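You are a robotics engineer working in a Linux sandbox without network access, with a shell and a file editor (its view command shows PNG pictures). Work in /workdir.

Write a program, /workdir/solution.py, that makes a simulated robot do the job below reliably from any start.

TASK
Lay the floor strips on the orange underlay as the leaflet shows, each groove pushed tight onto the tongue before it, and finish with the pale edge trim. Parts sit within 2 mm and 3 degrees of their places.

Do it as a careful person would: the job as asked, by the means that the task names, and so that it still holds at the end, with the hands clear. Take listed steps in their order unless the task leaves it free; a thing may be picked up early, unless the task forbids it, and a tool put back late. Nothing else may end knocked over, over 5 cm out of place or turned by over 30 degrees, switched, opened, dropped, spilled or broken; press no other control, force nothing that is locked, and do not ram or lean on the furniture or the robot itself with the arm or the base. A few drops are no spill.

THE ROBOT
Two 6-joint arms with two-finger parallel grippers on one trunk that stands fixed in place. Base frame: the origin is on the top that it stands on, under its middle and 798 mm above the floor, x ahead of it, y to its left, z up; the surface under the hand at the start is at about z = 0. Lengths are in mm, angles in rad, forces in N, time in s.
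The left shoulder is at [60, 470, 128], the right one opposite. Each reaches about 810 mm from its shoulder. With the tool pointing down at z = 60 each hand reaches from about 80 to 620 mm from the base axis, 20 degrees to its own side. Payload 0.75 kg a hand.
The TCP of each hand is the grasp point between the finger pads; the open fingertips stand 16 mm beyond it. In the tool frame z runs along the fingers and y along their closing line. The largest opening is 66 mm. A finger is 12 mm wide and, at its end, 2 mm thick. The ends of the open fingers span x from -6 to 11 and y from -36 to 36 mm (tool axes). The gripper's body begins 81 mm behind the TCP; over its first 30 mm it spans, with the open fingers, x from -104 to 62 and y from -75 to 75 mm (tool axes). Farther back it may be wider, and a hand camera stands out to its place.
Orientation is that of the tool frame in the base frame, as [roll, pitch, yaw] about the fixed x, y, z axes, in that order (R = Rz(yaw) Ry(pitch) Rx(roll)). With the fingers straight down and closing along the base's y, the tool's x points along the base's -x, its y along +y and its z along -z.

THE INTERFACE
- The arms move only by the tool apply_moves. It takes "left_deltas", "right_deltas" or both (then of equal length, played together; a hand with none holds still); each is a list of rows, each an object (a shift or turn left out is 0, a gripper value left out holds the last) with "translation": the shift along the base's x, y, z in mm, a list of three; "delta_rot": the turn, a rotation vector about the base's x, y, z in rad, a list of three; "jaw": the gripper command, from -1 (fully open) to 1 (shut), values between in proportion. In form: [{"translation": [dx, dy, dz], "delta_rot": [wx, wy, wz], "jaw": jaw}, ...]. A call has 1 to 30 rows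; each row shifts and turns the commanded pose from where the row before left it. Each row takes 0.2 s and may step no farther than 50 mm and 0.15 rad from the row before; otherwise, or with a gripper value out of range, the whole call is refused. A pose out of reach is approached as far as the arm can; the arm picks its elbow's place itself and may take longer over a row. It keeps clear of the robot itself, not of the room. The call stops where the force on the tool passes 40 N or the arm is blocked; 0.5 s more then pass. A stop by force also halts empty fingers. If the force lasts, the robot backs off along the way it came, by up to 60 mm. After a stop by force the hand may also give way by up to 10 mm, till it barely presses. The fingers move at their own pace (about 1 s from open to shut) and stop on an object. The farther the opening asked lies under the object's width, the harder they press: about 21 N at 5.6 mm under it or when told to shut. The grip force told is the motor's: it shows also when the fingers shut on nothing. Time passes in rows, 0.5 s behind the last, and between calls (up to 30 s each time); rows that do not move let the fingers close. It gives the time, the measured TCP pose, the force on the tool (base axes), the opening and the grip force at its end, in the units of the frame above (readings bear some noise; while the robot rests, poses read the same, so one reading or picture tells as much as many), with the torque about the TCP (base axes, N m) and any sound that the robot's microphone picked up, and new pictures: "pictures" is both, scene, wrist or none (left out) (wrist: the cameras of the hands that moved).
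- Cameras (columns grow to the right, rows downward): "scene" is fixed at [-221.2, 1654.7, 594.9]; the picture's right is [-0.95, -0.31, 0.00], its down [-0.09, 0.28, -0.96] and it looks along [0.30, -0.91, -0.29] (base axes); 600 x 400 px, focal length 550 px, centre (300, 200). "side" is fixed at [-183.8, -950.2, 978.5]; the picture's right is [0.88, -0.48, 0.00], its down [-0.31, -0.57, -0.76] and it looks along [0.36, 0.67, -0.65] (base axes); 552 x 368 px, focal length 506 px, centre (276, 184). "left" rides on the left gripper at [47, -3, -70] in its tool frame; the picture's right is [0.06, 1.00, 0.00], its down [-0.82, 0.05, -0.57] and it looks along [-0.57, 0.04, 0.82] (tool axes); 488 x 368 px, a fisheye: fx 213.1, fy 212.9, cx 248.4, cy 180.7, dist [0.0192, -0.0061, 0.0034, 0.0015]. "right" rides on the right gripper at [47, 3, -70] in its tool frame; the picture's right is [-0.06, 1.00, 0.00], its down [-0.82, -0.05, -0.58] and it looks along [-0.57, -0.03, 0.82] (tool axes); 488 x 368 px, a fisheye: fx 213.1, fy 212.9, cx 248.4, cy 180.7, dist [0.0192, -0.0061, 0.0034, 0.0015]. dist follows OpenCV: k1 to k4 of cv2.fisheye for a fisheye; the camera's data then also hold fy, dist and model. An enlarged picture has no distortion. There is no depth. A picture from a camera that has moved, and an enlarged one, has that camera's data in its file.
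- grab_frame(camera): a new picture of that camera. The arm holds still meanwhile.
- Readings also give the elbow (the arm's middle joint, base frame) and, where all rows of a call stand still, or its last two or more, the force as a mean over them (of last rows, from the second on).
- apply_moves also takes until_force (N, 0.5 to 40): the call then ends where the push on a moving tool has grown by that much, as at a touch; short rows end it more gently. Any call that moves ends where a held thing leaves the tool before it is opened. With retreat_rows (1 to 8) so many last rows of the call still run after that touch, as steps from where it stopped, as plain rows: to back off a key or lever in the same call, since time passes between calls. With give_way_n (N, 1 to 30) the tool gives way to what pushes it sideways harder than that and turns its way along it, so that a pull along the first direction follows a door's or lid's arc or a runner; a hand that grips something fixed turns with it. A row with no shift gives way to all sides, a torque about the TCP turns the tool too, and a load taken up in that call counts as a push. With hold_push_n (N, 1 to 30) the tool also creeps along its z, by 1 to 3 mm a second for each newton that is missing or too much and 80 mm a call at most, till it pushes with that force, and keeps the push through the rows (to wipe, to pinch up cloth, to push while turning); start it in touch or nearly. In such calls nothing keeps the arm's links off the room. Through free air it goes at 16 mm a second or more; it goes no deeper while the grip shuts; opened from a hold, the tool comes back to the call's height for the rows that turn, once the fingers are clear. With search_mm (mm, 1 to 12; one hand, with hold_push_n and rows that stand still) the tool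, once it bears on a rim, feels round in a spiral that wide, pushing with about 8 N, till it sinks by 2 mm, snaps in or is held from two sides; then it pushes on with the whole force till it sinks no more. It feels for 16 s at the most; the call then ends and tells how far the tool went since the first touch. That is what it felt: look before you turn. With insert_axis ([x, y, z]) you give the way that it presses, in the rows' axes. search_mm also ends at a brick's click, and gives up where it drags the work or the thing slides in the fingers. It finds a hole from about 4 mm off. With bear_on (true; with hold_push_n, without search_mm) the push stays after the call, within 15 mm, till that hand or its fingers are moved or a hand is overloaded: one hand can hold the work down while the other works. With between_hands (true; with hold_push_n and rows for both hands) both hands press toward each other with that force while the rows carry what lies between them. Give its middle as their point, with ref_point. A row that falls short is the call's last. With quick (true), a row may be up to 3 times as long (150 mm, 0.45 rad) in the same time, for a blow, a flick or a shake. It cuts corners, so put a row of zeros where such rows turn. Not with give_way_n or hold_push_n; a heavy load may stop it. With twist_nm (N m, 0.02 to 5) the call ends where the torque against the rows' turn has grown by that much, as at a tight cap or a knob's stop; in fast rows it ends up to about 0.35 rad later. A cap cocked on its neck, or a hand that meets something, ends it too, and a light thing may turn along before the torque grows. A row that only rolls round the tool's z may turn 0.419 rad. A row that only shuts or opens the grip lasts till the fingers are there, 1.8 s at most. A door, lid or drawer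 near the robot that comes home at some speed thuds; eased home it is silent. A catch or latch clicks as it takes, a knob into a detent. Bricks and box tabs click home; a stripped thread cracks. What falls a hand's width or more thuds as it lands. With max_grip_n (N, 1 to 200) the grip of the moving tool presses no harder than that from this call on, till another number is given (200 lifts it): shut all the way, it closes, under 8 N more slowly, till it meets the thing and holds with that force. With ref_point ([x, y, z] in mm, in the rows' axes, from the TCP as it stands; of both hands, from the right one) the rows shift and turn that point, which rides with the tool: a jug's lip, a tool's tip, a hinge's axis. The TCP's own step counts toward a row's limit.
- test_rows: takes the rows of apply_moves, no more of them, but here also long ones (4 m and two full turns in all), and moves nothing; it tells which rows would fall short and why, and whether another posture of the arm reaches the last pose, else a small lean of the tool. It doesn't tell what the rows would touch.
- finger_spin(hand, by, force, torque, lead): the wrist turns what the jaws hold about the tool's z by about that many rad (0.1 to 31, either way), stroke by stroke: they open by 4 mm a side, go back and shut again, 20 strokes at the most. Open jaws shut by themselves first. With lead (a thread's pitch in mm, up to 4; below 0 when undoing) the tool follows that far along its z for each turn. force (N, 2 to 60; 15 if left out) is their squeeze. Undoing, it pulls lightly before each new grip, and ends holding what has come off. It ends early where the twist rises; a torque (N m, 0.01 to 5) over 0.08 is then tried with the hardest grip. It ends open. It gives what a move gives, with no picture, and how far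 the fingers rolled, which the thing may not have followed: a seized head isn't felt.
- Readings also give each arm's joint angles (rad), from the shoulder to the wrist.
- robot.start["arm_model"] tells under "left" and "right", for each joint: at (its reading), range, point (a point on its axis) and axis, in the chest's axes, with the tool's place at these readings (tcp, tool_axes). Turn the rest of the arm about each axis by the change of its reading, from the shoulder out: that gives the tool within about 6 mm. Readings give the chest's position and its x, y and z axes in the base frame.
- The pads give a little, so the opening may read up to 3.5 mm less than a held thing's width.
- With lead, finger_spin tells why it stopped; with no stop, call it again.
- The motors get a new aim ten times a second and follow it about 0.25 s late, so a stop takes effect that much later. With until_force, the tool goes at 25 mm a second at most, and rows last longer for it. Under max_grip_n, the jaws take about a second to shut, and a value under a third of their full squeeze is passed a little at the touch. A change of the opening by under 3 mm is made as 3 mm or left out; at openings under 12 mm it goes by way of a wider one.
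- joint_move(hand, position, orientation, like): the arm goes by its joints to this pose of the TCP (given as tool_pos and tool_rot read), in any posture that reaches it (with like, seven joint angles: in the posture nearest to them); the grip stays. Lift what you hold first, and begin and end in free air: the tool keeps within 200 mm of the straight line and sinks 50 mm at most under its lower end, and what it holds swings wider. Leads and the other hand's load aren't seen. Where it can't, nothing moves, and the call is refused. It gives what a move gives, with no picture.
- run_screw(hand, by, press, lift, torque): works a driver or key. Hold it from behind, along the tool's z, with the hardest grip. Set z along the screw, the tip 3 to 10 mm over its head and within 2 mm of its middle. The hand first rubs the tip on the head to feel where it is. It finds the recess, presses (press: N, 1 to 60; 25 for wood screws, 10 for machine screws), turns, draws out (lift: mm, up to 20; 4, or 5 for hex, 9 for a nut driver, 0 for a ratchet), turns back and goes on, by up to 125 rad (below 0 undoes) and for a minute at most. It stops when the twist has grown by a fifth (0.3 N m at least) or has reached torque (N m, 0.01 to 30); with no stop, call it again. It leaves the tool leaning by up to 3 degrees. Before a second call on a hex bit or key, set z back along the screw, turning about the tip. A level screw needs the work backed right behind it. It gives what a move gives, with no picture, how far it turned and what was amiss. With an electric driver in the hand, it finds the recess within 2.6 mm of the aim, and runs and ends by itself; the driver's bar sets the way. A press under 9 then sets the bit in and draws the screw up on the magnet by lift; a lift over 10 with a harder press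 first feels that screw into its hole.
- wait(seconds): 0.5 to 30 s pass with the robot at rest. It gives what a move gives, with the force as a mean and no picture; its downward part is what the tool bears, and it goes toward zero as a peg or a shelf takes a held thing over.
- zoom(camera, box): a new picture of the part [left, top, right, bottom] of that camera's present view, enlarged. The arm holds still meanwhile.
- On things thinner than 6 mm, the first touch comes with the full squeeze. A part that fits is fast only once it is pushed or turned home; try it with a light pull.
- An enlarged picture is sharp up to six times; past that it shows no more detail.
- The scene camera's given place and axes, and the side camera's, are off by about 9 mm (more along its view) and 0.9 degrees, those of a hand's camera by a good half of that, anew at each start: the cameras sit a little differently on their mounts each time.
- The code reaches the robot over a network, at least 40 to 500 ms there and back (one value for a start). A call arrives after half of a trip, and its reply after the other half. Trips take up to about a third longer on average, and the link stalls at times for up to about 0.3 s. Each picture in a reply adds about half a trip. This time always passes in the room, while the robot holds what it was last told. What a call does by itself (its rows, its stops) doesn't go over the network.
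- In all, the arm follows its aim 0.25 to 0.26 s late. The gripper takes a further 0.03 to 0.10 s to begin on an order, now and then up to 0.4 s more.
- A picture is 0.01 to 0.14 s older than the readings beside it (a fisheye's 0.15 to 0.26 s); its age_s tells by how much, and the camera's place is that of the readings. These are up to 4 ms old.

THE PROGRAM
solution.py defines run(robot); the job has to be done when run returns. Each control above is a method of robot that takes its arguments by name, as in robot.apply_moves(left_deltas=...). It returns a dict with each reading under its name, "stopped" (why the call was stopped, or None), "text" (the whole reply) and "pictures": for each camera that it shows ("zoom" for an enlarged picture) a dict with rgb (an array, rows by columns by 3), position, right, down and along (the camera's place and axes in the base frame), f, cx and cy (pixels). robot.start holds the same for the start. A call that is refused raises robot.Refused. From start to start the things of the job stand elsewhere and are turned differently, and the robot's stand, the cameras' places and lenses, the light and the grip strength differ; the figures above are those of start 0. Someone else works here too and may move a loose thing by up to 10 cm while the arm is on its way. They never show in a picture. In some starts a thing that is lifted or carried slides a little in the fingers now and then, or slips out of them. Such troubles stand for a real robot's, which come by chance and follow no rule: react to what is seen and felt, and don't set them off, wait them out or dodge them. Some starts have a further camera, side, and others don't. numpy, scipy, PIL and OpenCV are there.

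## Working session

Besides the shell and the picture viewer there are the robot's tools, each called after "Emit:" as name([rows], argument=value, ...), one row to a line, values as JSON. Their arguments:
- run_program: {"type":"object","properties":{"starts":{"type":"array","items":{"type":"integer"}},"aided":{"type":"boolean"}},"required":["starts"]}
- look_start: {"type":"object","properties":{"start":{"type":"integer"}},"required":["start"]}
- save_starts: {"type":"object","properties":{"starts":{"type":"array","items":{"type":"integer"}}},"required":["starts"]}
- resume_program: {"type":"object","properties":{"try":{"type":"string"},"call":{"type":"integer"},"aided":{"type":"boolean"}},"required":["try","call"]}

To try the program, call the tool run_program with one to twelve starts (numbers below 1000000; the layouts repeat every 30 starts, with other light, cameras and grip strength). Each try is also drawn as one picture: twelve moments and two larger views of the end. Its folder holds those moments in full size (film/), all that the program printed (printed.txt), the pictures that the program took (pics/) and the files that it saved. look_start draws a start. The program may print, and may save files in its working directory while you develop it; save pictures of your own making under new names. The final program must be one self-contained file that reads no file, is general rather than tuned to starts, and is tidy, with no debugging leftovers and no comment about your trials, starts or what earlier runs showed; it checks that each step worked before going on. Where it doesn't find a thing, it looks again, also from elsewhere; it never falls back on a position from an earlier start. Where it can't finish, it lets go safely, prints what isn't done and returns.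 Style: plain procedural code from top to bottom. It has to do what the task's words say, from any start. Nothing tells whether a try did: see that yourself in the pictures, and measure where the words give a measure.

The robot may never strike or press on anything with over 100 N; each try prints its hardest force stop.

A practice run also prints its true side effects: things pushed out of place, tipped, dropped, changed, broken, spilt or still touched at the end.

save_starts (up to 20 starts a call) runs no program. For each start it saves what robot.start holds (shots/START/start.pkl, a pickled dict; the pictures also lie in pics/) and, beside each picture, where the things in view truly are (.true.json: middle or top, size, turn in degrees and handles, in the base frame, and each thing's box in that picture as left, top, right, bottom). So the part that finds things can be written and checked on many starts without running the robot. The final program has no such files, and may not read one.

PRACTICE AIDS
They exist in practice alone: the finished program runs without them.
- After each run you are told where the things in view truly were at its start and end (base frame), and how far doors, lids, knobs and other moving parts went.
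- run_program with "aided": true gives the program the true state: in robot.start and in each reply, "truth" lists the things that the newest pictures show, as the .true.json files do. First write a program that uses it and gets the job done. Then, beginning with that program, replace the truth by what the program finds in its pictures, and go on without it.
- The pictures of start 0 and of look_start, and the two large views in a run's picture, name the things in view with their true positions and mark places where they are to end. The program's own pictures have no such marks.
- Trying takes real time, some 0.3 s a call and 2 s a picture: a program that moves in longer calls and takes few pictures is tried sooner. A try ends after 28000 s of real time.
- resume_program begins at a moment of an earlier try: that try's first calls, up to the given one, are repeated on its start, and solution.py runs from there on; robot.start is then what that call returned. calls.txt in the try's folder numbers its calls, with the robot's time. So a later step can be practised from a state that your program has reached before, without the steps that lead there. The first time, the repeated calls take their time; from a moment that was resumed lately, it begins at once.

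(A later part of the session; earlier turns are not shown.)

```bash
cd /workdir && sed -n 1,420p solution.py
```

```text
"""Lays the strip floor in the sample bay, row by row, and finishes it with the edge trim.

Poses are 4x4 matrices in the base frame (mm).  The frame of the bay lies on the underlay, with x
along the rows and y toward the back wall.  The frame of a part lies in the middle of its top face,
with x along its length and y toward its groove, so a laid part is turned just as the bay is.
"""
import cv2
import numpy as np
from scipy import ndimage
from scipy.optimize import least_squares
from scipy.spatial import cKDTree
from scipy.spatial.transform import Rotation

# The parts and the bay.
LENGTH = {"long": 140.0, "short": 70.0, "trim": 280.0}
WIDTH = {"long": 45.0, "short": 45.0, "trim": 28.0}
TONGUE = {"long": 5.0, "short": 5.0, "trim": 0.0}
THICK = 15.0
ROWS = [["long", "long"], ["short", "long", "short"], ["long", "long"], ["short", "long", "short"], ["trim"]]
BOARD_Z, UNDERLAY_Z = 9.0, 32.0
BAY_X, BAY_Y, RAIL_X, RAIL_Z, WALL_Y, WALL_Z, STARTER_Y = 156.0, 132.5, 141.0, 9.0, 118.0, 30.0, 92.0
SLOT_PITCH, SLOT_HALF = 56.0, 4.0
SLOTS = [[(-123.5, -25.0), (-6.0, 85.5)], [(-123.5, -80.0), (-61.5, 40.0)]]

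# The robot.
HANDS = ("right", "left")
SIDE = {"right": -1, "left": 1}
UPPER_ARM, FOREARM, HAND_LENGTH, FINGER_TIP = np.array([59.5, 0.0, 300.0]), 300.0, 199.75, 16.0
TAPER = 0.39        # the slope of a finger's back
MAX_REACH = 588.0
TRUNK = 172.0       # how far before the robot's axis an arm has to stay
JOINT_LOW = np.array([-2.4, -1.4, 0.2, -1.4, 0.3, -2.85])
JOINT_HIGH = np.array([2.4, 1.4, 2.55, 1.4, 2.05, 2.85])

# The way of working.
CLEAR_Z = 98.0      # the height of the TCP on its way
SET_BACK = 18.0     # how far before its place a part is set down, to leave room for the finger
TIGHT = 0.48        # the widest dark line that counts as a tight seam
WORK_X = (75.0, 590.0)  # the near and the far end of the work area
HEIGHTS = (22.0, 38.0, 50.0, 62.0)  # where the top of a loose part may be: on the board, on another part, in the bay, on the rows


# ---------------------------------------------------------------- poses

def shift(x=0.0, y=0.0, z=0.0):
    pose = np.eye(4)
    pose[:3, 3] = x, y, z
    return pose


def turn(x=0.0, y=0.0, z=0.0):
    pose = np.eye(4)
    pose[:3, :3] = cv2.Rodrigues(np.array([x, y, z], float))[0]
    return pose


def nudge(six):
    """The pose of three shifts and a rotation vector."""
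    return shift(*six[:3]) @ turn(*six[3:])


def difference(start, end):
    """The three shifts and the rotation vector that lead from start to end, in the axes of start."""
    step = np.linalg.inv(start) @ end
    return np.r_[step[:3, 3], Rotation.from_matrix(step[:3, :3]).as_rotvec()]


def carry(pose, points):
    return np.asarray(points, float) @ pose[:3, :3].T + pose[:3, 3]


def heading(pose):
    return np.arctan2(pose[1, 0], pose[0, 0])


def level(pose, z):
    """The pose laid flat at the height z."""
    return shift(pose[0, 3], pose[1, 3], z) @ turn(z=heading(pose))


def box(x, y, z):
    """The eight corners of a box that is given by its three ranges."""
    return np.array([[a, b, c] for a in x for b in y for c in z], float)


CORNERS = box((-1, 1), (-1, 1), (-1, 1))
EDGES = np.array([(k, k + bit) for k in range(8) for bit in (1, 2, 4) if not k & bit])
DOWN = turn(y=np.pi)
BELOW = np.array([0.0, 0.0, -1.0])


# ---------------------------------------------------------------- kinematics

def shoulder(hand):
    return np.array([60.0, 470.0 * SIDE[hand], 128.0])


def forward(hand, q):
    upper = shift(*shoulder(hand)) @ turn(z=q[0]) @ turn(y=q[1])
    wrist = upper @ shift(*UPPER_ARM) @ turn(y=q[2]) @ shift(z=FOREARM)
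    return wrist @ turn(z=q[3]) @ turn(y=q[4]) @ turn(z=q[5]) @ shift(z=HAND_LENGTH)


def wrist_reach(hand, pose):
    return pose[:3, 3] - HAND_LENGTH * pose[:3, 2] - shoulder(hand)


def inverse(hand, pose):
    wrist = wrist_reach(hand, pose)
    upper, crank = np.linalg.norm(UPPER_ARM), np.arctan2(UPPER_ARM[0], UPPER_ARM[2])
    bend = np.arccos(np.clip((wrist @ wrist - upper ** 2 - FOREARM ** 2) / (2 * upper * FOREARM), -1, 1))
    swing = np.arctan2(wrist[1], wrist[0])
    lift = np.arctan2(np.hypot(*wrist[:2]), wrist[2]) - np.arctan2(FOREARM * np.sin(bend), upper + FOREARM * np.cos(bend))
    rest = (turn(z=swing) @ turn(y=lift + bend)).T[:3, :3] @ pose[:3, :3]
    return np.array([swing, lift - crank, bend + crank, np.arctan2(rest[1, 2], rest[0, 2]),
                     np.arccos(np.clip(rest[2, 2], -1, 1)), np.arctan2(rest[2, 1], -rest[2, 0])])


def read_pose(reply, hand):
    pose = shift(*reply[hand + "_tool_pos"])
    pose[:3, :3] = Rotation.from_euler("xyz", reply[hand + "_tool_rot"]).as_matrix()
    return pose


# ---------------------------------------------------------------- moving the arms

def joints(job, hand):
    """The true joint angles."""
    return inverse(hand, read_pose(job["reply"], hand)) + job["arms"][hand]["offsets"]


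def tool(job, hand):
    """The true pose of the TCP."""
    return forward(hand, joints(job, hand))


def opening(job, hand):
    return job["reply"][hand + "_opening"]


def trunk_room(hand, pose):
    """How far the arm stays outside the room that the robot keeps free round its trunk."""
    x, y, _ = (shoulder(hand) + np.linspace(0, wrist_reach(hand, pose), 20)).T
    return np.hypot(x, y / 1.8).min() - TRUNK


def reachable(hand, pose):
    if np.linalg.norm(wrist_reach(hand, pose)) > MAX_REACH or trunk_room(hand, pose) < 0:
        return False
    q = inverse(hand, pose)
    return bool(((q > JOINT_LOW) & (q < JOINT_HIGH)).all())


def drawn_in(hand, pose):
    """The pose, shifted forward if it lies too near the trunk, and toward the shoulder if it lies too far from that."""
    pose = shift(max(-trunk_room(hand, pose) - 2, 0)) @ pose
    x, y, z = wrist_reach(hand, pose)
    excess = max(1 - np.sqrt((MAX_REACH + 4) ** 2 - z ** 2) / np.hypot(x, y), 0)
    return shift(-excess * x, -excess * y) @ pose


def raised(pose, z=CLEAR_Z):
    """The pose, lifted to the height z if it is lower."""
    return shift(z=max(z - pose[2, 3], 0)) @ pose


def path(hand, start, goal, step):
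    """Poses from start to goal, step mm apart.  The hand turns about the vertical, so what it holds stays level."""
    change = inverse(hand, goal) - inverse(hand, start)
    spin = heading(goal) - heading(start)
    spin += 2 * np.pi * round((change[0] - change[5] - spin) / (2 * np.pi))
    lean = difference(turn(z=spin) @ start, goal)[3:]
    way = goal[:3, 3] - start[:3, 3]
    count = int(max(np.linalg.norm(way) / step, np.hypot(spin, np.linalg.norm(lean)) / 0.13)) + 1
    return [drawn_in(hand, shift(*start[:3, 3] + share * way) @ turn(z=share * spin) @ shift(*-start[:3, 3]) @ start @ turn(*share * lean))
            for share in np.linspace(0, 1, count + 1)[1:]]


def slack(q):
    """How far each joint sags from its command, and how far friction lets it trail on either side of that."""
    upper, fore = turn(y=q[1])[:3, :3], turn(y=q[1] + q[2])[:3, :3]
    wrist = fore @ turn(z=q[3])[:3, :3]
    fingers = (wrist @ turn(y=q[4])[:3, :3])[:, 2]
    lever = (1.8 * (upper @ UPPER_ARM)[0] + FOREARM * fore[0, 2] + 60 * fingers[0]) / 600
    moment = np.cross(fingers, [0, 0, -1])
    sag = np.array([0, 3 + 19 * lever, 3, 9 * moment @ fore[:, 2], 3 + 6 * moment @ wrist[:, 1], 0])
    return sag / 1000, np.array([3.5, 10 + 10.5 * abs(lever), 10, 3, 5, 4.5]) / 1000


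def play(job, hand, rows):
    """Plays rows; tells whether they all ran.  After a stop the commanded pose is no longer known exactly."""
    for first in range(0, len(rows), 30):
        job["reply"] = job["robot"].apply_moves(**{hand + "_deltas": rows[first:first + 30]})
        if job["reply"]["stopped"] or "out of reach" in job["reply"]["text"]:
            job["arms"][hand].update(command=read_pose(job["reply"], hand), goal=tool(job, hand), known=False)
            return False
    return True


def jaw_for(width):
    return float(np.clip(1 - width / 33.0, -1, 1))


def set_jaws(job, hand, width):
    play(job, hand, [{"jaw": jaw_for(width)}])


def swing(job, hand, goal):
    """Goes through free air by the joints, which also makes the commanded pose known; tells whether the arm could."""
    arm = job["arms"][hand]
    command = forward(hand, inverse(hand, goal) - arm["offsets"])
    try:
        job["reply"] = job["robot"].joint_move(hand=hand, position=command[:3, 3].tolist(), like=job["reply"][hand + "_joint angles"],
                                               orientation=Rotation.from_matrix(command[:3, :3]).as_euler("xyz").tolist())
    except job["robot"].Refused:
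        return False
    arm.update(command=command, goal=goal, known=True)
    return True


def move(job, hand, goal, step=35.0, touching=False, width=None):
    """Goes straight to a true pose, leading each joint by what its sag and friction take; tells whether the move ran.

    A move that may touch something goes on from the last goal; a free one corrects and learns from what is read.
    """
    arm = job["arms"][hand]
    start = arm["goal"] if touching else tool(job, hand)
    poses = path(hand, start, goal, step)
    rows, before = [], inverse(hand, start)
    for pose in poses:
        q = inverse(hand, pose)
        way = np.clip((q - before) * len(poses) / 0.002, -1, 1)
        sag, friction = slack(q)
        lead = way * friction - sag + arm["lead"][0] * (1 - way) / 2 + arm["lead"][1] * (1 + way) / 2
        command = forward(hand, q + lead - arm["offsets"])
        translation = command[:3, 3] - arm["command"][:3, 3]
        rotation = Rotation.from_matrix(command[:3, :3] @ arm["command"][:3, :3].T).as_rotvec()
        count = int(max(np.linalg.norm(translation) / 49.5, np.linalg.norm(rotation) / 0.149)) + 1
        rows += [{"translation": (translation / count).tolist(), "delta_rot": (rotation / count).tolist()} for _ in range(count)]
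        arm["command"], before = command, q
    if width is not None:
        rows[0]["jaw"] = jaw_for(width)
        rows += [{}] * int(max(abs(width - opening(job, hand)) / 13 - len(rows), 0))
    arm["goal"] = poses[-1]
    if not play(job, hand, rows + [{}] * (not touching)):
        return False
    if arm["known"] and not touching:
        miss = np.clip(before - joints(job, hand), -0.006, 0.006)
        arm["lead"] = np.clip(arm["lead"] + 0.4 * miss * np.array([way == -1, way == 1]), -0.015, 0.015)
    return True


def settle(job, hand, goal, step=15.0):
    """Goes to a pose and, if the hand comes to rest well off it, once more; tells whether the moves ran."""
    if not move(job, hand, goal, step):
        return False
    return np.linalg.norm((goal - tool(job, hand))[:3, 3]) < 2 or move(job, hand, goal, step)


def shove(job, hand, direction, free, limit, lag, force):
    """Moves along a direction, past the first free mm in short steps, till something holds the hand back or it has gone limit mm.

    It is held back when it falls behind by lag, or by a little and with that much more force.  Tells whether it was.
    """
    start, least, light = job["arms"][hand]["goal"], 1.5, np.inf
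    for distance in np.arange(free, limit + lag + 2, 2.0):
        goal = shift(*direction * distance) @ start
        if not move(job, hand, goal, 6, touching=True):
            return False
        behind, push = (goal - tool(job, hand))[:3, 3] @ direction, -direction @ job["reply"][hand + "_wrist_force"]
        if behind > least + lag or (behind > least + 1.2 and push > light + force):
            return True
        if distance - behind > limit:
            return False
        least, light = np.clip(behind, 0, least), min(light, push)
    return False


def rise(job, hand):
    return tool(job, hand)[2, 3] > CLEAR_Z - 12 or move(job, hand, raised(tool(job, hand)), 20)


def park(job, hand):
    """Takes a hand up and out to its own side."""
    aside = shift(270, 400 * SIDE[hand], 220) @ DOWN
    rise(job, hand)
    if not swing(job, hand, aside):
        move(job, hand, aside)
    job["arms"][hand]["parked"] = True


def working_hand(job):
    return min(HANDS, key=lambda hand: job["arms"][hand]["parked"])


def travel(job, hand, goal, width=None):
    """Goes up, over and down to a pose, with the other hand out of the way; tells whether it got there."""
    for other in HANDS:
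        if other != hand and not job["arms"][other]["parked"]:
            park(job, other)
    job["arms"][hand]["parked"] = False
    if not rise(job, hand):
        return False
    if not job["arms"][hand]["known"]:
        swing(job, hand, drawn_in(hand, raised(tool(job, hand), CLEAR_Z + 20)))
    if goal[2, 3] < CLEAR_Z - 12:
        return move(job, hand, raised(goal), width=width) and move(job, hand, goal, 20)
    return move(job, hand, goal, width=width)


# ---------------------------------------------------------------- pictures

def project(view, points):
    """The pixels at which a view shows points of the base frame."""
    lens = view["picture"]
    x, y, z = np.moveaxis((np.asarray(points, float) - view["camera"][:3, 3]) @ view["camera"][:3, :3], -1, 0)
    if lens.get("model") == "fisheye":
        radius = np.maximum(np.hypot(x, y), 1e-9)
        angle = np.minimum(np.arctan2(radius, z), 1.6)
        scale = angle * np.polyval([*lens["dist"][::-1], 1.0], angle ** 2) / radius
    else:
        scale = 1 / np.maximum(z, 1e-3)
    return np.stack([lens["cx"] - 0.5 + lens["f"] * x * scale,
                     lens["cy"] - 0.5 + lens.get("fy", lens["f"]) * y * scale], -1)


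def sample(image, pixels):
    grid = pixels.reshape(len(pixels), -1, 2).astype(np.float32)
    return cv2.remap(image, grid, None, cv2.INTER_LINEAR).reshape(pixels.shape[:-1] + image.shape[2:])


def hide(view, corners):
    """Marks what lies behind a convex body as not to be used."""
    share = np.linspace(0, 1, 9)[:, None, None, None]
    outline = project(view, corners[:, None] * share + corners[None] * (1 - share)).reshape(-1, 2)
    cv2.fillConvexPoly(view["clear"], cv2.convexHull(np.clip(outline, -4000, 4000).astype(np.int32)), 0)


def make_view(arm, picture, reading, opening):
    """A picture of a hand's camera, with the true place of that camera and a mask of the pixels that show the room."""
    told = shift(*picture["position"])
    told[:3, :3] = Rotation.from_matrix(np.c_[picture["right"], picture["down"], picture["along"]]).as_matrix()
    q = inverse(arm["hand"], reading)
    tool = forward(arm["hand"], q + arm["offsets"])
    mount = np.linalg.inv(reading) @ told
    view = {"hand": arm["hand"], "picture": picture, "q": q, "mount": mount, "tool": tool, "camera": tool @ arm["mount_error"] @ mount,
            "image": cv2.GaussianBlur(picture["rgb"].astype(np.float32), (0, 0), 0.7)}
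    rows, columns = np.indices(picture["rgb"].shape[:2])
    inside = np.ones(rows.shape, bool)
    if picture.get("model") == "fisheye":
        inside = np.hypot(columns - picture["cx"], rows - picture["cy"]) < 1.05 * picture["f"]
    view["clear"] = np.pad(inside[2:-2, 2:-2], 2).astype(np.uint8)
    for side in (-1, 1):
        inner = side * (opening / 2 - 1.5)
        tip = box((-8, 8), (inner, inner + side * 5), (FINGER_TIP + 2,))
        root = box((-30, 18), (inner, inner + side * 45), (-58,))
        hide(view, carry(tool, np.r_[tip, root]))
    return view


# ---------------------------------------------------------------- edges

def edge(start, end, outward, spacing):
    """Sites along an edge of a model, each with its place, half a step along the edge and the outward direction."""
    start, end = np.array(start, float), np.array(end, float)
    count = max(1, int(round(np.linalg.norm(end - start) / spacing)))
    step = (end - start) / count
    return [np.r_[start + step * (k + 0.5), step / 2, outward] for k in range(count)]


def look_across(view, pose, sites, reach, count):
    """Samples a view in so many steps across each site of a model, as far as reach (mm) to either side.

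    Gives the size of a step (pixels), the colours, which of them show the room, and by how many pixels
    each site moves outward with each of the six ways in which the model can move.
    """
    points = carry(pose, sites[:, :3])
    pixels = project(view, points)
    along = project(view, points + sites[:, 3:6] @ pose[:3, :3].T) - pixels
    outward = project(view, points + sites[:, 6:9] @ pose[:3, :3].T) - pixels
    normal = along[:, ::-1] * [-1, 1] / np.maximum(np.linalg.norm(along, axis=1, keepdims=True), 1e-9)
    scale = (normal * outward).sum(1, keepdims=True)
    normal *= np.sign(scale)
    step = (np.clip(np.abs(scale) * reach, 2.0, count) + 1.5) / (count // 2)
    lines = pixels[:, None] + np.linspace(-0.8, 0.8, 5)[:, None] * along[:, None]
    probes = lines[:, :, None] + (np.arange(count) - count // 2)[:, None] * (step * normal)[:, None, None]
    usable = sample(view["clear"], probes).all(1) & (np.abs(scale) > 0.25)
    slope = np.stack([((project(view, points + 0.1 * axis) - pixels) * normal).sum(1) / 0.1 for axis in pose[:3, :3].T], 1)
    return step, sample(view["image"], probes).mean(1), ndimage.minimum_filter1d(usable, 3, axis=1), np.c_[slope, np.cross(sites[:, :3], slope)]


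def crests(strength, usable):
    """Keeps the strength of an edge only where it peaks."""
    peaks = (strength == ndimage.maximum_filter1d(strength, 3, axis=1)) & usable
    peaks[:, [0, -1]] = False
    return np.maximum(strength, 0) * peaks


def tinted(colours):
    """Makes changes of hue count more than changes of shade."""
    return 2 * colours - 1.2 * colours.mean(-1, keepdims=True)


# ---------------------------------------------------------------- the bay

ORANGE, BRIGHT = (1.2, -1.5, 0.0), (0.58, 0.58, 0.58)


def bay_sites(view, bay, front):
    """The edges of the bay that a view can show while the underlay is bare up to y = front, and the colour that falls off at each."""
    eye = carry(np.linalg.inv(bay), view["camera"][:3, 3])
    front = front - 4 - THICK * max(eye[1] - front, 0) / max(eye[2] - THICK, 20)
    inner, outer = edge((-135, -BAY_Y, 0), (135, -BAY_Y, 0), (0, -1, 0), 10), []
    for column in range(-2, 3):
        x = column * SLOT_PITCH
        for near, far in SLOTS[column % 2]:
            for side in (-1, 1):
                inner += edge((x + side * SLOT_HALF, near + 5, 0), (x + side * SLOT_HALF, far - 5, 0), (-side, 0, 0), 14)
            inner += edge((x - 1, near, 0), (x + 1, near, 0), (0, 1, 0), 2) + edge((x - 1, far, 0), (x + 1, far, 0), (0, -1, 0), 2)
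    for side in (-1, 1):
```

Emit:
save_starts(starts=[420,421,423,424,428,431,434,437,440,443,445,447])

```text
shots/420: start.pkl, pics/000_scene.true.json, pics/000_right.true.json, pics/000_left.true.json, pics/000_side.true.json
shots/421: start.pkl, pics/000_scene.true.json, pics/000_right.true.json, pics/000_left.true.json, pics/000_side.true.json
shots/423: start.pkl, pics/000_scene.true.json, pics/000_right.true.json, pics/000_left.true.json, pics/000_side.true.json
shots/424: start.pkl, pics/000_scene.true.json, pics/000_right.true.json, pics/000_left.true.json, pics/000_side.true.json
shots/428: start.pkl, pics/000_scene.true.json, pics/000_right.true.json, pics/000_left.true.json, pics/000_side.true.json
shots/431: start.pkl, pics/000_scene.true.json, pics/000_right.true.json, pics/000_left.true.json, pics/000_side.true.json
shots/434: start.pkl, pics/000_scene.true.json, pics/000_right.true.json, pics/000_left.true.json, pics/000_side.true.json
shots/437: start.pkl, pics/000_scene.true.json, pics/000_right.true.json, pics/000_left.true.json, pics/000_side.true.json
shots/440: start.pkl, pics/000_scene.true.json, pics/000_right.true.json, pics/000_left.true.json, pics/000_side.true.json
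shots/443: start.pkl, pics/000_scene.true.json, pics/000_right.true.json, pics/000_left.true.json, pics/000_side.true.json
shots/445: start.pkl, pics/000_scene.true.json, pics/000_right.true.json, pics/000_left.true.json, pics/000_side.true.json
shots/447: start.pkl, pics/000_scene.true.json, pics/000_right.true.json, pics/000_left.true.json, pics/000_side.true.json
```

```bash
cd /workdir && ls shots/445 shots/445/pics 2>/dev/null; cat shots/445/pics/*scene*.true.json 2>/dev/null | head -c 2500; echo; tail -3 runs/031_start445/calls.txt | cut -c1-200; tail -3 runs/031_start447/calls.txt | cut -c1-200; cat dev/mkresume.py; cat dev/build.sh; cat dev/hook_log.py
```

```text
shots/445:
pics
start.pkl

shots/445/pics:
000_left.json
000_left.png
000_left.true.json
000_right.json
000_right.png
000_right.true.json
000_scene.json
000_scene.png
000_scene.true.json
000_side.json
000_side.png
000_side.true.json
{"time_s": 0.0, "things": [{"name": "sample bay", "centre": [350.0, -30.0, 36.0], "size": [312.0, 265.0, 53.0], "yaw": -90.0, "tilt": 0, "foot_top_z": [9.0, 62.0], "box": [205, 191, 351, 254]}, {"name": "long floor strip", "centre": [290.0, -243.0, 17.0], "size": [50.0, 140.0, 15.0], "yaw": -92.0, "tilt": 0, "foot_top_z": [9.0, 24.0], "box": [258, 245, 324, 268]}, {"name": "long floor strip", "centre": [290.0, -323.0, 17.0], "size": [50.0, 140.0, 15.0], "yaw": -89.0, "tilt": 0, "foot_top_z": [9.0, 24.0], "box": [273, 255, 343, 281]}, {"name": "short floor strip", "centre": [505.0, 234.0, 17.0], "size": [50.0, 70.0, 15.0], "yaw": -78.0, "tilt": 0, "foot_top_z": [9.0, 24.0], "box": [269, 192, 288, 200]}, {"name": "long floor strip", "centre": [303.0, -430.0, 17.0], "size": [50.0, 140.0, 15.0], "yaw": -63.0, "tilt": 0, "foot_top_z": [9.0, 24.0], "box": [311, 267, 370, 304]},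 {"name": "short floor strip", "centre": [322.0, 404.0, 16.0], "size": [50.0, 70.0, 15.0], "yaw": 2.0, "tilt": 14, "foot_top_z": [0.0, 31.0], "box": [197, 190, 214, 196]}, {"name": "long floor strip", "centre": [460.0, -243.0, 17.0], "size": [50.0, 140.0, 15.0], "yaw": -89.0, "tilt": 0, "foot_top_z": [9.0, 24.0], "box": [325, 233, 386, 255]}, {"name": "long floor strip", "centre": [460.0, -323.0, 17.0], "size": [50.0, 140.0, 15.0], "yaw": -92.0, "tilt": 0, "foot_top_z": [9.0, 24.0], "box": [343, 243, 409, 266]}, {"name": "short floor strip", "centre": [306.0, 279.0, 17.0], "size": [50.0, 70.0, 15.0], "yaw": 145.0, "tilt": 0, "foot_top_z": [9.0, 24.0], "box": [205, 197, 214, 207]}, {"name": "long floor strip", "centre": [499.0, -450.0, 17.0], "size": [50.0, 140.0, 15.0], "yaw": 151.0, "tilt": 0, "foot_top_z": [9.0, 24.0], "box": [410, 254, 449, 286]}, {"name": "short floor strip", "centre": [399.0, 376.0, 17.0], "size": [50.0, 70.0, 15.0], "yaw": 88.0, "tilt": 0, "foot_top_z": [9.0, 24.0]}, {"name": "pale edge trim", "centre": [365.0, 175.0, 17.0], "size": [28.0, 280.0, 15.0], "yaw": -90.0, "tilt": 0, "foot_top_z": [9.0, 24.0], "box": [200, 199, 282, 217]}, {"name": "grey work board", "centre": [495.0, -30.0, 5.0], "size": [860.0, 600.0, 9.0], "yaw": -90.0, "tilt": 0, "foot_top_z": [0.0, 9.0], "box": [170, 182, 532, 310]}, {"name": "leaflet", "centre": [684.0, -30.0, 142.0], "size": [420.0, 193.0, 265.0], "yaw": -90.0, "tilt": 0, "foot_top_z": [9.0, 274.0], "box": [314, 112, 458, 237]}]}
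611 841.4 s grab_frame
612 844.0 s joint_move
613 844.8 s joint_move
609 983.0 s grab_frame
610 984.1 s joint_move
611 987.0 s joint_move
# usage: mkresume.py RUN CALL NLAY -> dev/hook_resume.py
import sys,base64; sys.path.insert(0,'/workdir/dev')
exec(open('/workdir/dev/lg.py').read())
L=[e for e in log(sys.argv[1]) if e['call']<=int(sys.argv[2])]
st={}
for h in HANDS:
    v=[e for e in L if e['view']['hand']==h][-1]['view']
    st[h]=dict(offsets=(inverse(h,v['tool'])-v['q']).tolist(),mount_error=(np.linalg.inv(v['tool'])@v['camera']@np.linalg.inv(v['mount'])).tolist())
e=L[-1]
loose=[{k:(x.tolist() if isinstance(x,(np.ndarray,np.generic)) else x) for k,x in p.items() if k!='outline'} for p in e['loose']]
open('/workdir/dev/hook_resume.py','w').write(f'''

_ST={st!r}
def lay_floor(job):
    for h in HANDS: job['arms'][h].update({{k:np.array(x) for k,x in _ST[h].items()}}, surveys=1)
    job['bay']=np.array({e['bay'].tolist()!r}); job['laid']=places()[:{e['laid']}]
    job['loose']=[dict(p,pose=np.array(p['pose'])) for p in {loose!r}]
    EXTRA
    for place in places()[{e['laid']}:][:{sys.argv[3]}]:
        if not lay(job, place): return
        job['laid'].append(place)
'''.replace('EXTRA',sys.argv[4] if len(sys.argv)>4 else ''))
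print(e['laid'],[(p['kind'],p['pose'][:3,3]) for p in e['loose']])
#!/bin/bash
cd /workdir; cat src/[a-h]_*.py "$@" > solution.py; python3 -m py_compile solution.py && wc -l solution.py; rm -rf __pycache__


# ======================= development only
import pickle, time, traceback
OUT = open('out.txt', 'w'); LOG = []; DEV = {'stack': []}
np.set_printoptions(precision=1, suppress=True, linewidth=200)
def say(*a): print('t%.0f' % DEV['job']['reply']['t'] if 'job' in DEV else '', *a, file=OUT, flush=True)
def six(d): return np.array(d) * [1, 1, 1, 57.3, 57.3, 57.3]
def short(x):
    if isinstance(x, np.ndarray) and x.shape == (4, 4): return '[%.1f %.1f %.1f y%.0f]' % (*x[:3, 3], np.degrees(heading(x)))
    if isinstance(x, dict): return '{%s %s%s}' % (x.get('kind', ''), short(x['pose']) if 'pose' in x else '', ' s%.2f' % x['score'] if 'score' in x else '')
    if isinstance(x, (tuple, list)): return '(' + ' '.join(short(y) for y in x[:4]) + ')'
    if isinstance(x, float): return '%.2f' % x
    return str(x)
def pack(view):
    v = {k: x for k, x in view.items() if k not in ('image', 'clear')}
    v['picture'] = dict(view['picture'], rgb=cv2.imencode('.png', view['picture']['rgb'])[1]); v['clear'] = cv2.imencode('.png', view['clear'])[1]
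    return v
def record(tag, view, **kw):
    job = DEV['job']
    LOG.append(dict(tag=tag, view=pack(view), t=job['reply']['t'], bay=job['bay'], laid=len(job['laid']), truth=DEV.get('truth'), call=DEV['calls'], fits=[],
                    loose=[dict(p) for p in job['loose']], stack=list(DEV['stack']), **kw))
    with open('log.pk', 'ab') as f:
        if len(LOG) > 1: pickle.dump(LOG.pop(0), f)
    DEV['n'] = DEV.get('n', -1) + 1
def trace(name):
    f = globals()[name]
    def g(*a, **k):
        DEV['job'] = a[0]; DEV['stack'].append(name); args = [short(x) for x in a[1:]]; t0 = time.process_time()
        r = f(*a, **k); DEV['stack'].pop()
        say(' ' * len(DEV['stack']) + name, *args, '->', short(r), '#%d v%d cpu%.0f' % (DEV['calls'], DEV.get('n', -1), time.process_time() - t0)); return r
    globals()[name] = g
for name in TRACED if 'TRACED' in globals() else 'find_bay measure_bay survey examine plan pick hover rest insert bring look_back push widest_gap tighten touch_underlay push_home lay seam_gap tongue_side groove_side trace_tumbled drag plan_drag turn_over is_upside_down'.split():
    if name in globals(): trace(name)
_look, _enlarge, _move, _play, _fit_part, _follow_bay, _survey, _run = look, enlarge, move, play, fit_part, follow_bay, survey, run
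def look(job, hand):
    v = _look(job, hand); record(DEV['stack'][-1] if DEV['stack'] else '', v, hand=hand); return v
def enlarge(job, view, points):
    v = _enlarge(job, view, points); record('zoom', v, hand=v['hand']); return v
def play(job, hand, rows):
    ok = _play(job, hand, rows)
    if not ok: say('   STOP', job['reply']['stopped'], [l for l in job['reply']['text'].split('\n') if 'reach' in l], short(tool(job, hand)), 'op', opening(job, hand))
    return ok
def move(job, hand, goal, step=35.0, touching=False, width=None):
    ok = _move(job, hand, goal, step, touching, width)
    if DEV['stack'] and DEV['stack'][-1] in ('pick', 'insert', 'push', 'touch_underlay', 'rest', 'drag') and goal[2, 3] < 110 or 'turn_over' in DEV['stack']:
        e = (tool(job, hand) - goal)[:3, 3]
        if DEV['stack'][-1] != 'pick': e = e @ job['bay'][:3, :3]
        say('      .', hand[0], 'T' if touching else 'f', goal[:3, 3], 'err', e, six(difference(goal, tool(job, hand)))[3:], 'F', np.array(job['reply'][hand + '_wrist_force']) @ job['bay'][:3, :3], 'op', opening(job, hand))
    return ok
def fit_part(view, kind, pose, *a, **k):
    r = _fit_part(view, kind, pose, *a, **k)
    if DEV['stack'] and DEV['stack'][-1] in ('pick', 'turn_over', 'hover', 'look_back', 'seam_gap', 'tongue_side', 'groove_side'):
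        say('      . fit', six(difference(pose, r['pose'])), 's%.2f m%.1f' % (r['score'], r['merit']), r['pinned']); LOG[-1]['fits'].append(dict(r, guess=pose))
    return r
def follow_bay(job, view, place):
    b = job['bay']; r = _follow_bay(job, view, place); say('      . bay', six(difference(b, job['bay']))[[0, 1, 5]], r); return r
def survey(job, hand):
    _survey(job, hand); say('   loose', *['%s%.2f(%d,%d,%d)' % (p['kind'][0], p['score'], *p['pose'][:3, 3]) for p in job['loose']])
class Spy:
    def __init__(self, robot): self.robot = robot; self.start = robot.start; self.Refused = robot.Refused; DEV['calls'] = 0
    def __getattr__(self, name):
        def call(**k):
            r = getattr(self.robot, name)(**k); DEV['calls'] += 1
            if r.get('truth') is not None and name == 'grab_frame': DEV['truth'] = r['truth']
            if r.get('sound') or 'thud' in r.get('text', ''): say('   SOUND', r.get('sound'), [l for l in r['text'].split('\n') if 'thud' in l])
            return r
        return call
def run(robot):
    try: _run(Spy(robot))
    except Exception: say(traceback.format_exc()); print(traceback.format_exc()[-600:])
    say('END cpu', time.process_time())
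    with open('log.pk', 'ab') as f:
        for e in LOG: pickle.dump(e, f)
def true_near(part):
    T = [t for t in DEV.get('truth') or [] if part['kind'] in t['name']]
    t = min(T, key=lambda t: np.linalg.norm(part['pose'][:2, 3] - t['centre'][:2]), default=None)
    return '%s y%d tilt %d' % (t['centre'], t['yaw'] - 90, t['tilt']) if t else ''
_trace_tumbled, _tumbled_parts, _examine = trace_tumbled, tumbled_parts, examine
def tumbled_parts(*a):
    r = _tumbled_parts(*a); say('   tumbled', *['%.2f(%d,%d,%d t%d)' % (p['score'], *carry(p['pose'], (0, 0, -7.5)), np.degrees(np.arccos(p['pose'][2, 2]))) for p in r[:4]]); LOG[-1]['fits'] = [dict(p, merit=p['score']) for p in r[:1]]; return r
def examine(job, part):
    fell = part['fallen']; r = _examine(job, part)
    if fell or not r or part['flipped'] or part['pose'][2, 2] < .99:
        say('   FOUND' if r else '   LOST', carry(part['pose'], (0, 0, -7.5)), 'tilt %d' % np.degrees(np.arccos(min(part['pose'][2, 2], 1))), 'flipped' * part['flipped'], 'awk %.0f' % min(awkwardness(job, part), 999), '| true', true_near(part))
    return r
```

```bash
cd /workdir && cat > dev/measure_stats.py <<'EOF'
import numpy as np,sys
np.set_printoptions(precision=2,suppress=True,linewidth=200)
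ROWS=[["l","l"],["s","l","s"],["l","l"],["s","l","s"],["t"]];LEN={'l':140,'s':70,'t':280};W={'l':45,'s':45,'t':28}
P=[];y=92
for r in ROWS:
    x=-140
    for k in r: P.append((k,x+LEN[k]/2,y-W[k]/2-(0 if k=='t' else 2.5)));x+=LEN[k]
    y-=W[r[0]]
A=[];N=[]
for line in open(sys.argv[1]):
    n,*f=line.split(';');bx,by,ba=map(float,f[0].split());pts=np.array([list(map(float,g.split())) for g in f[1:]]);K='llslsllslst'
    best=None
    for da in np.arange(-.5,.51,.05):
        a=np.radians(ba+da);loc=(pts[:,:2]-(bx,by))@np.array([[np.cos(a),-np.sin(a)],[np.sin(a),np.cos(a)]])
        E=np.array([min((q-p[1:] for q,k in zip(loc,K) if k==p[0]),key=np.linalg.norm) for p in P])
        if best is None or (E**2).sum()<(best**2).sum(): best=E
    A.append(best);N.append(n);print(n,best[:,0])
A=np.array(A)
print('along mean ',A[:,:,0].mean(0));print('along sd   ',A[:,:,0].std(0))
print('across mean',A[:,:,1].mean(0));print('across sd  ',A[:,:,1].std(0))
d=np.r_[A[:,1,0]-A[:,0,0],A[:,6,0]-A[:,5,0]];print('long-long pitch',140+d.mean(),d.std())
d=np.r_[A[:,4,0]-A[:,2,0],A[:,9,0]-A[:,7,0]];print('short-short pitch',210+d.mean(),d.std())
EOF
python3 dev/measure_stats.py /tmp/r31.txt; ls runs/031_start445/film runs/031_start445/pics | head -40
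```

```text
420 [-0.76 -0.33 -0.8  -0.72  1.48  0.01 -0.54 -0.03 -0.94  0.27  1.13]
421 [-0.25 -0.22 -0.42 -0.4  -0.4  -0.6  -0.57 -0.77 -0.75 -0.75 -0.13]
423 [-0.18 -1.18 -1.06 -1.06 -1.06 -0.94 -0.94  0.18 -0.82 -0.82  1.26]
424 [-0.53 -0.1  -1.11 -0.73 -0.43 -0.44 -0.01 -1.03 -0.72  0.65  0.95]
428 [-1.38 -0.78 -0.46 -0.98 -0.59 -0.27  0.33 -0.35 -0.96  0.51 -0.89]
431 [ 0.4   0.69 -0.75 -0.52 -0.29  1.34  0.63  0.26 -0.51  0.72  0.2 ]
434 [ 0.12  0.12  0.04  0.04  1.04 -0.04 -0.04 -0.12 -0.12  0.88  0.82]
437 [-0.12 -0.12 -0.04 -0.04  0.96  0.04  0.04  0.12  0.12  1.12  1.18]
440 [-0.82 -0.82 -0.94 -0.94 -0.94 -0.06 -0.06 -0.18 -1.18  0.82  0.74]
443 [-0.35 -0.45 -0.87 -0.49 -1.1  -0.37  0.36 -0.89 -0.66 -1.27 -0.92]
445 [-0.94 -1.94 -0.98 -0.98 -1.98 -1.02 -1.02 -1.06 -1.06 -0.06 -0.09]
447 [-1.24 -1.26 -0.49 -0.94 -1.4  -0.62 -0.91 -1.1  -1.29 -1.75 -0.36]
along mean  [-0.5  -0.53 -0.66 -0.65 -0.39 -0.25 -0.23 -0.41 -0.74  0.03  0.32]
along sd    [0.52 0.68 0.37 0.36 1.01 0.59 0.53 0.5  0.4  0.91 0.76]
across mean [0.82 0.55 0.63 0.53 0.59 0.74 0.55 0.76 0.6  0.6  0.67]
across sd   [0.33 0.28 0.44 0.43 0.32 0.35 0.37 0.34 0.38 0.3  0.36]
long-long pitch 139.99615441337824 0.4473174968397035
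short-short pitch 210.352870984202 0.8220213779352304
runs/031_start445/film:
00_0s.png
01_39s.png
02_69s.png
03_111s.png
04_159s.png
05_220s.png
06_273s.png
07_376s.png
08_526s.png
09_682s.png
10_759s.png
11_845s.png

runs/031_start445/pics:
000_left.json
000_left.png
000_right.json
000_right.png
000_scene.json
000_scene.png
000_side.json
000_side.png
004_right.json
004_right.png
007_right.json
007_right.png
009_right.json
009_right.png
012_right.json
012_right.png
014_right.json
014_right.png
017_right.json
017_right.png
032_left.json
032_left.png
034_left.json
034_left.png
037_left.json
```

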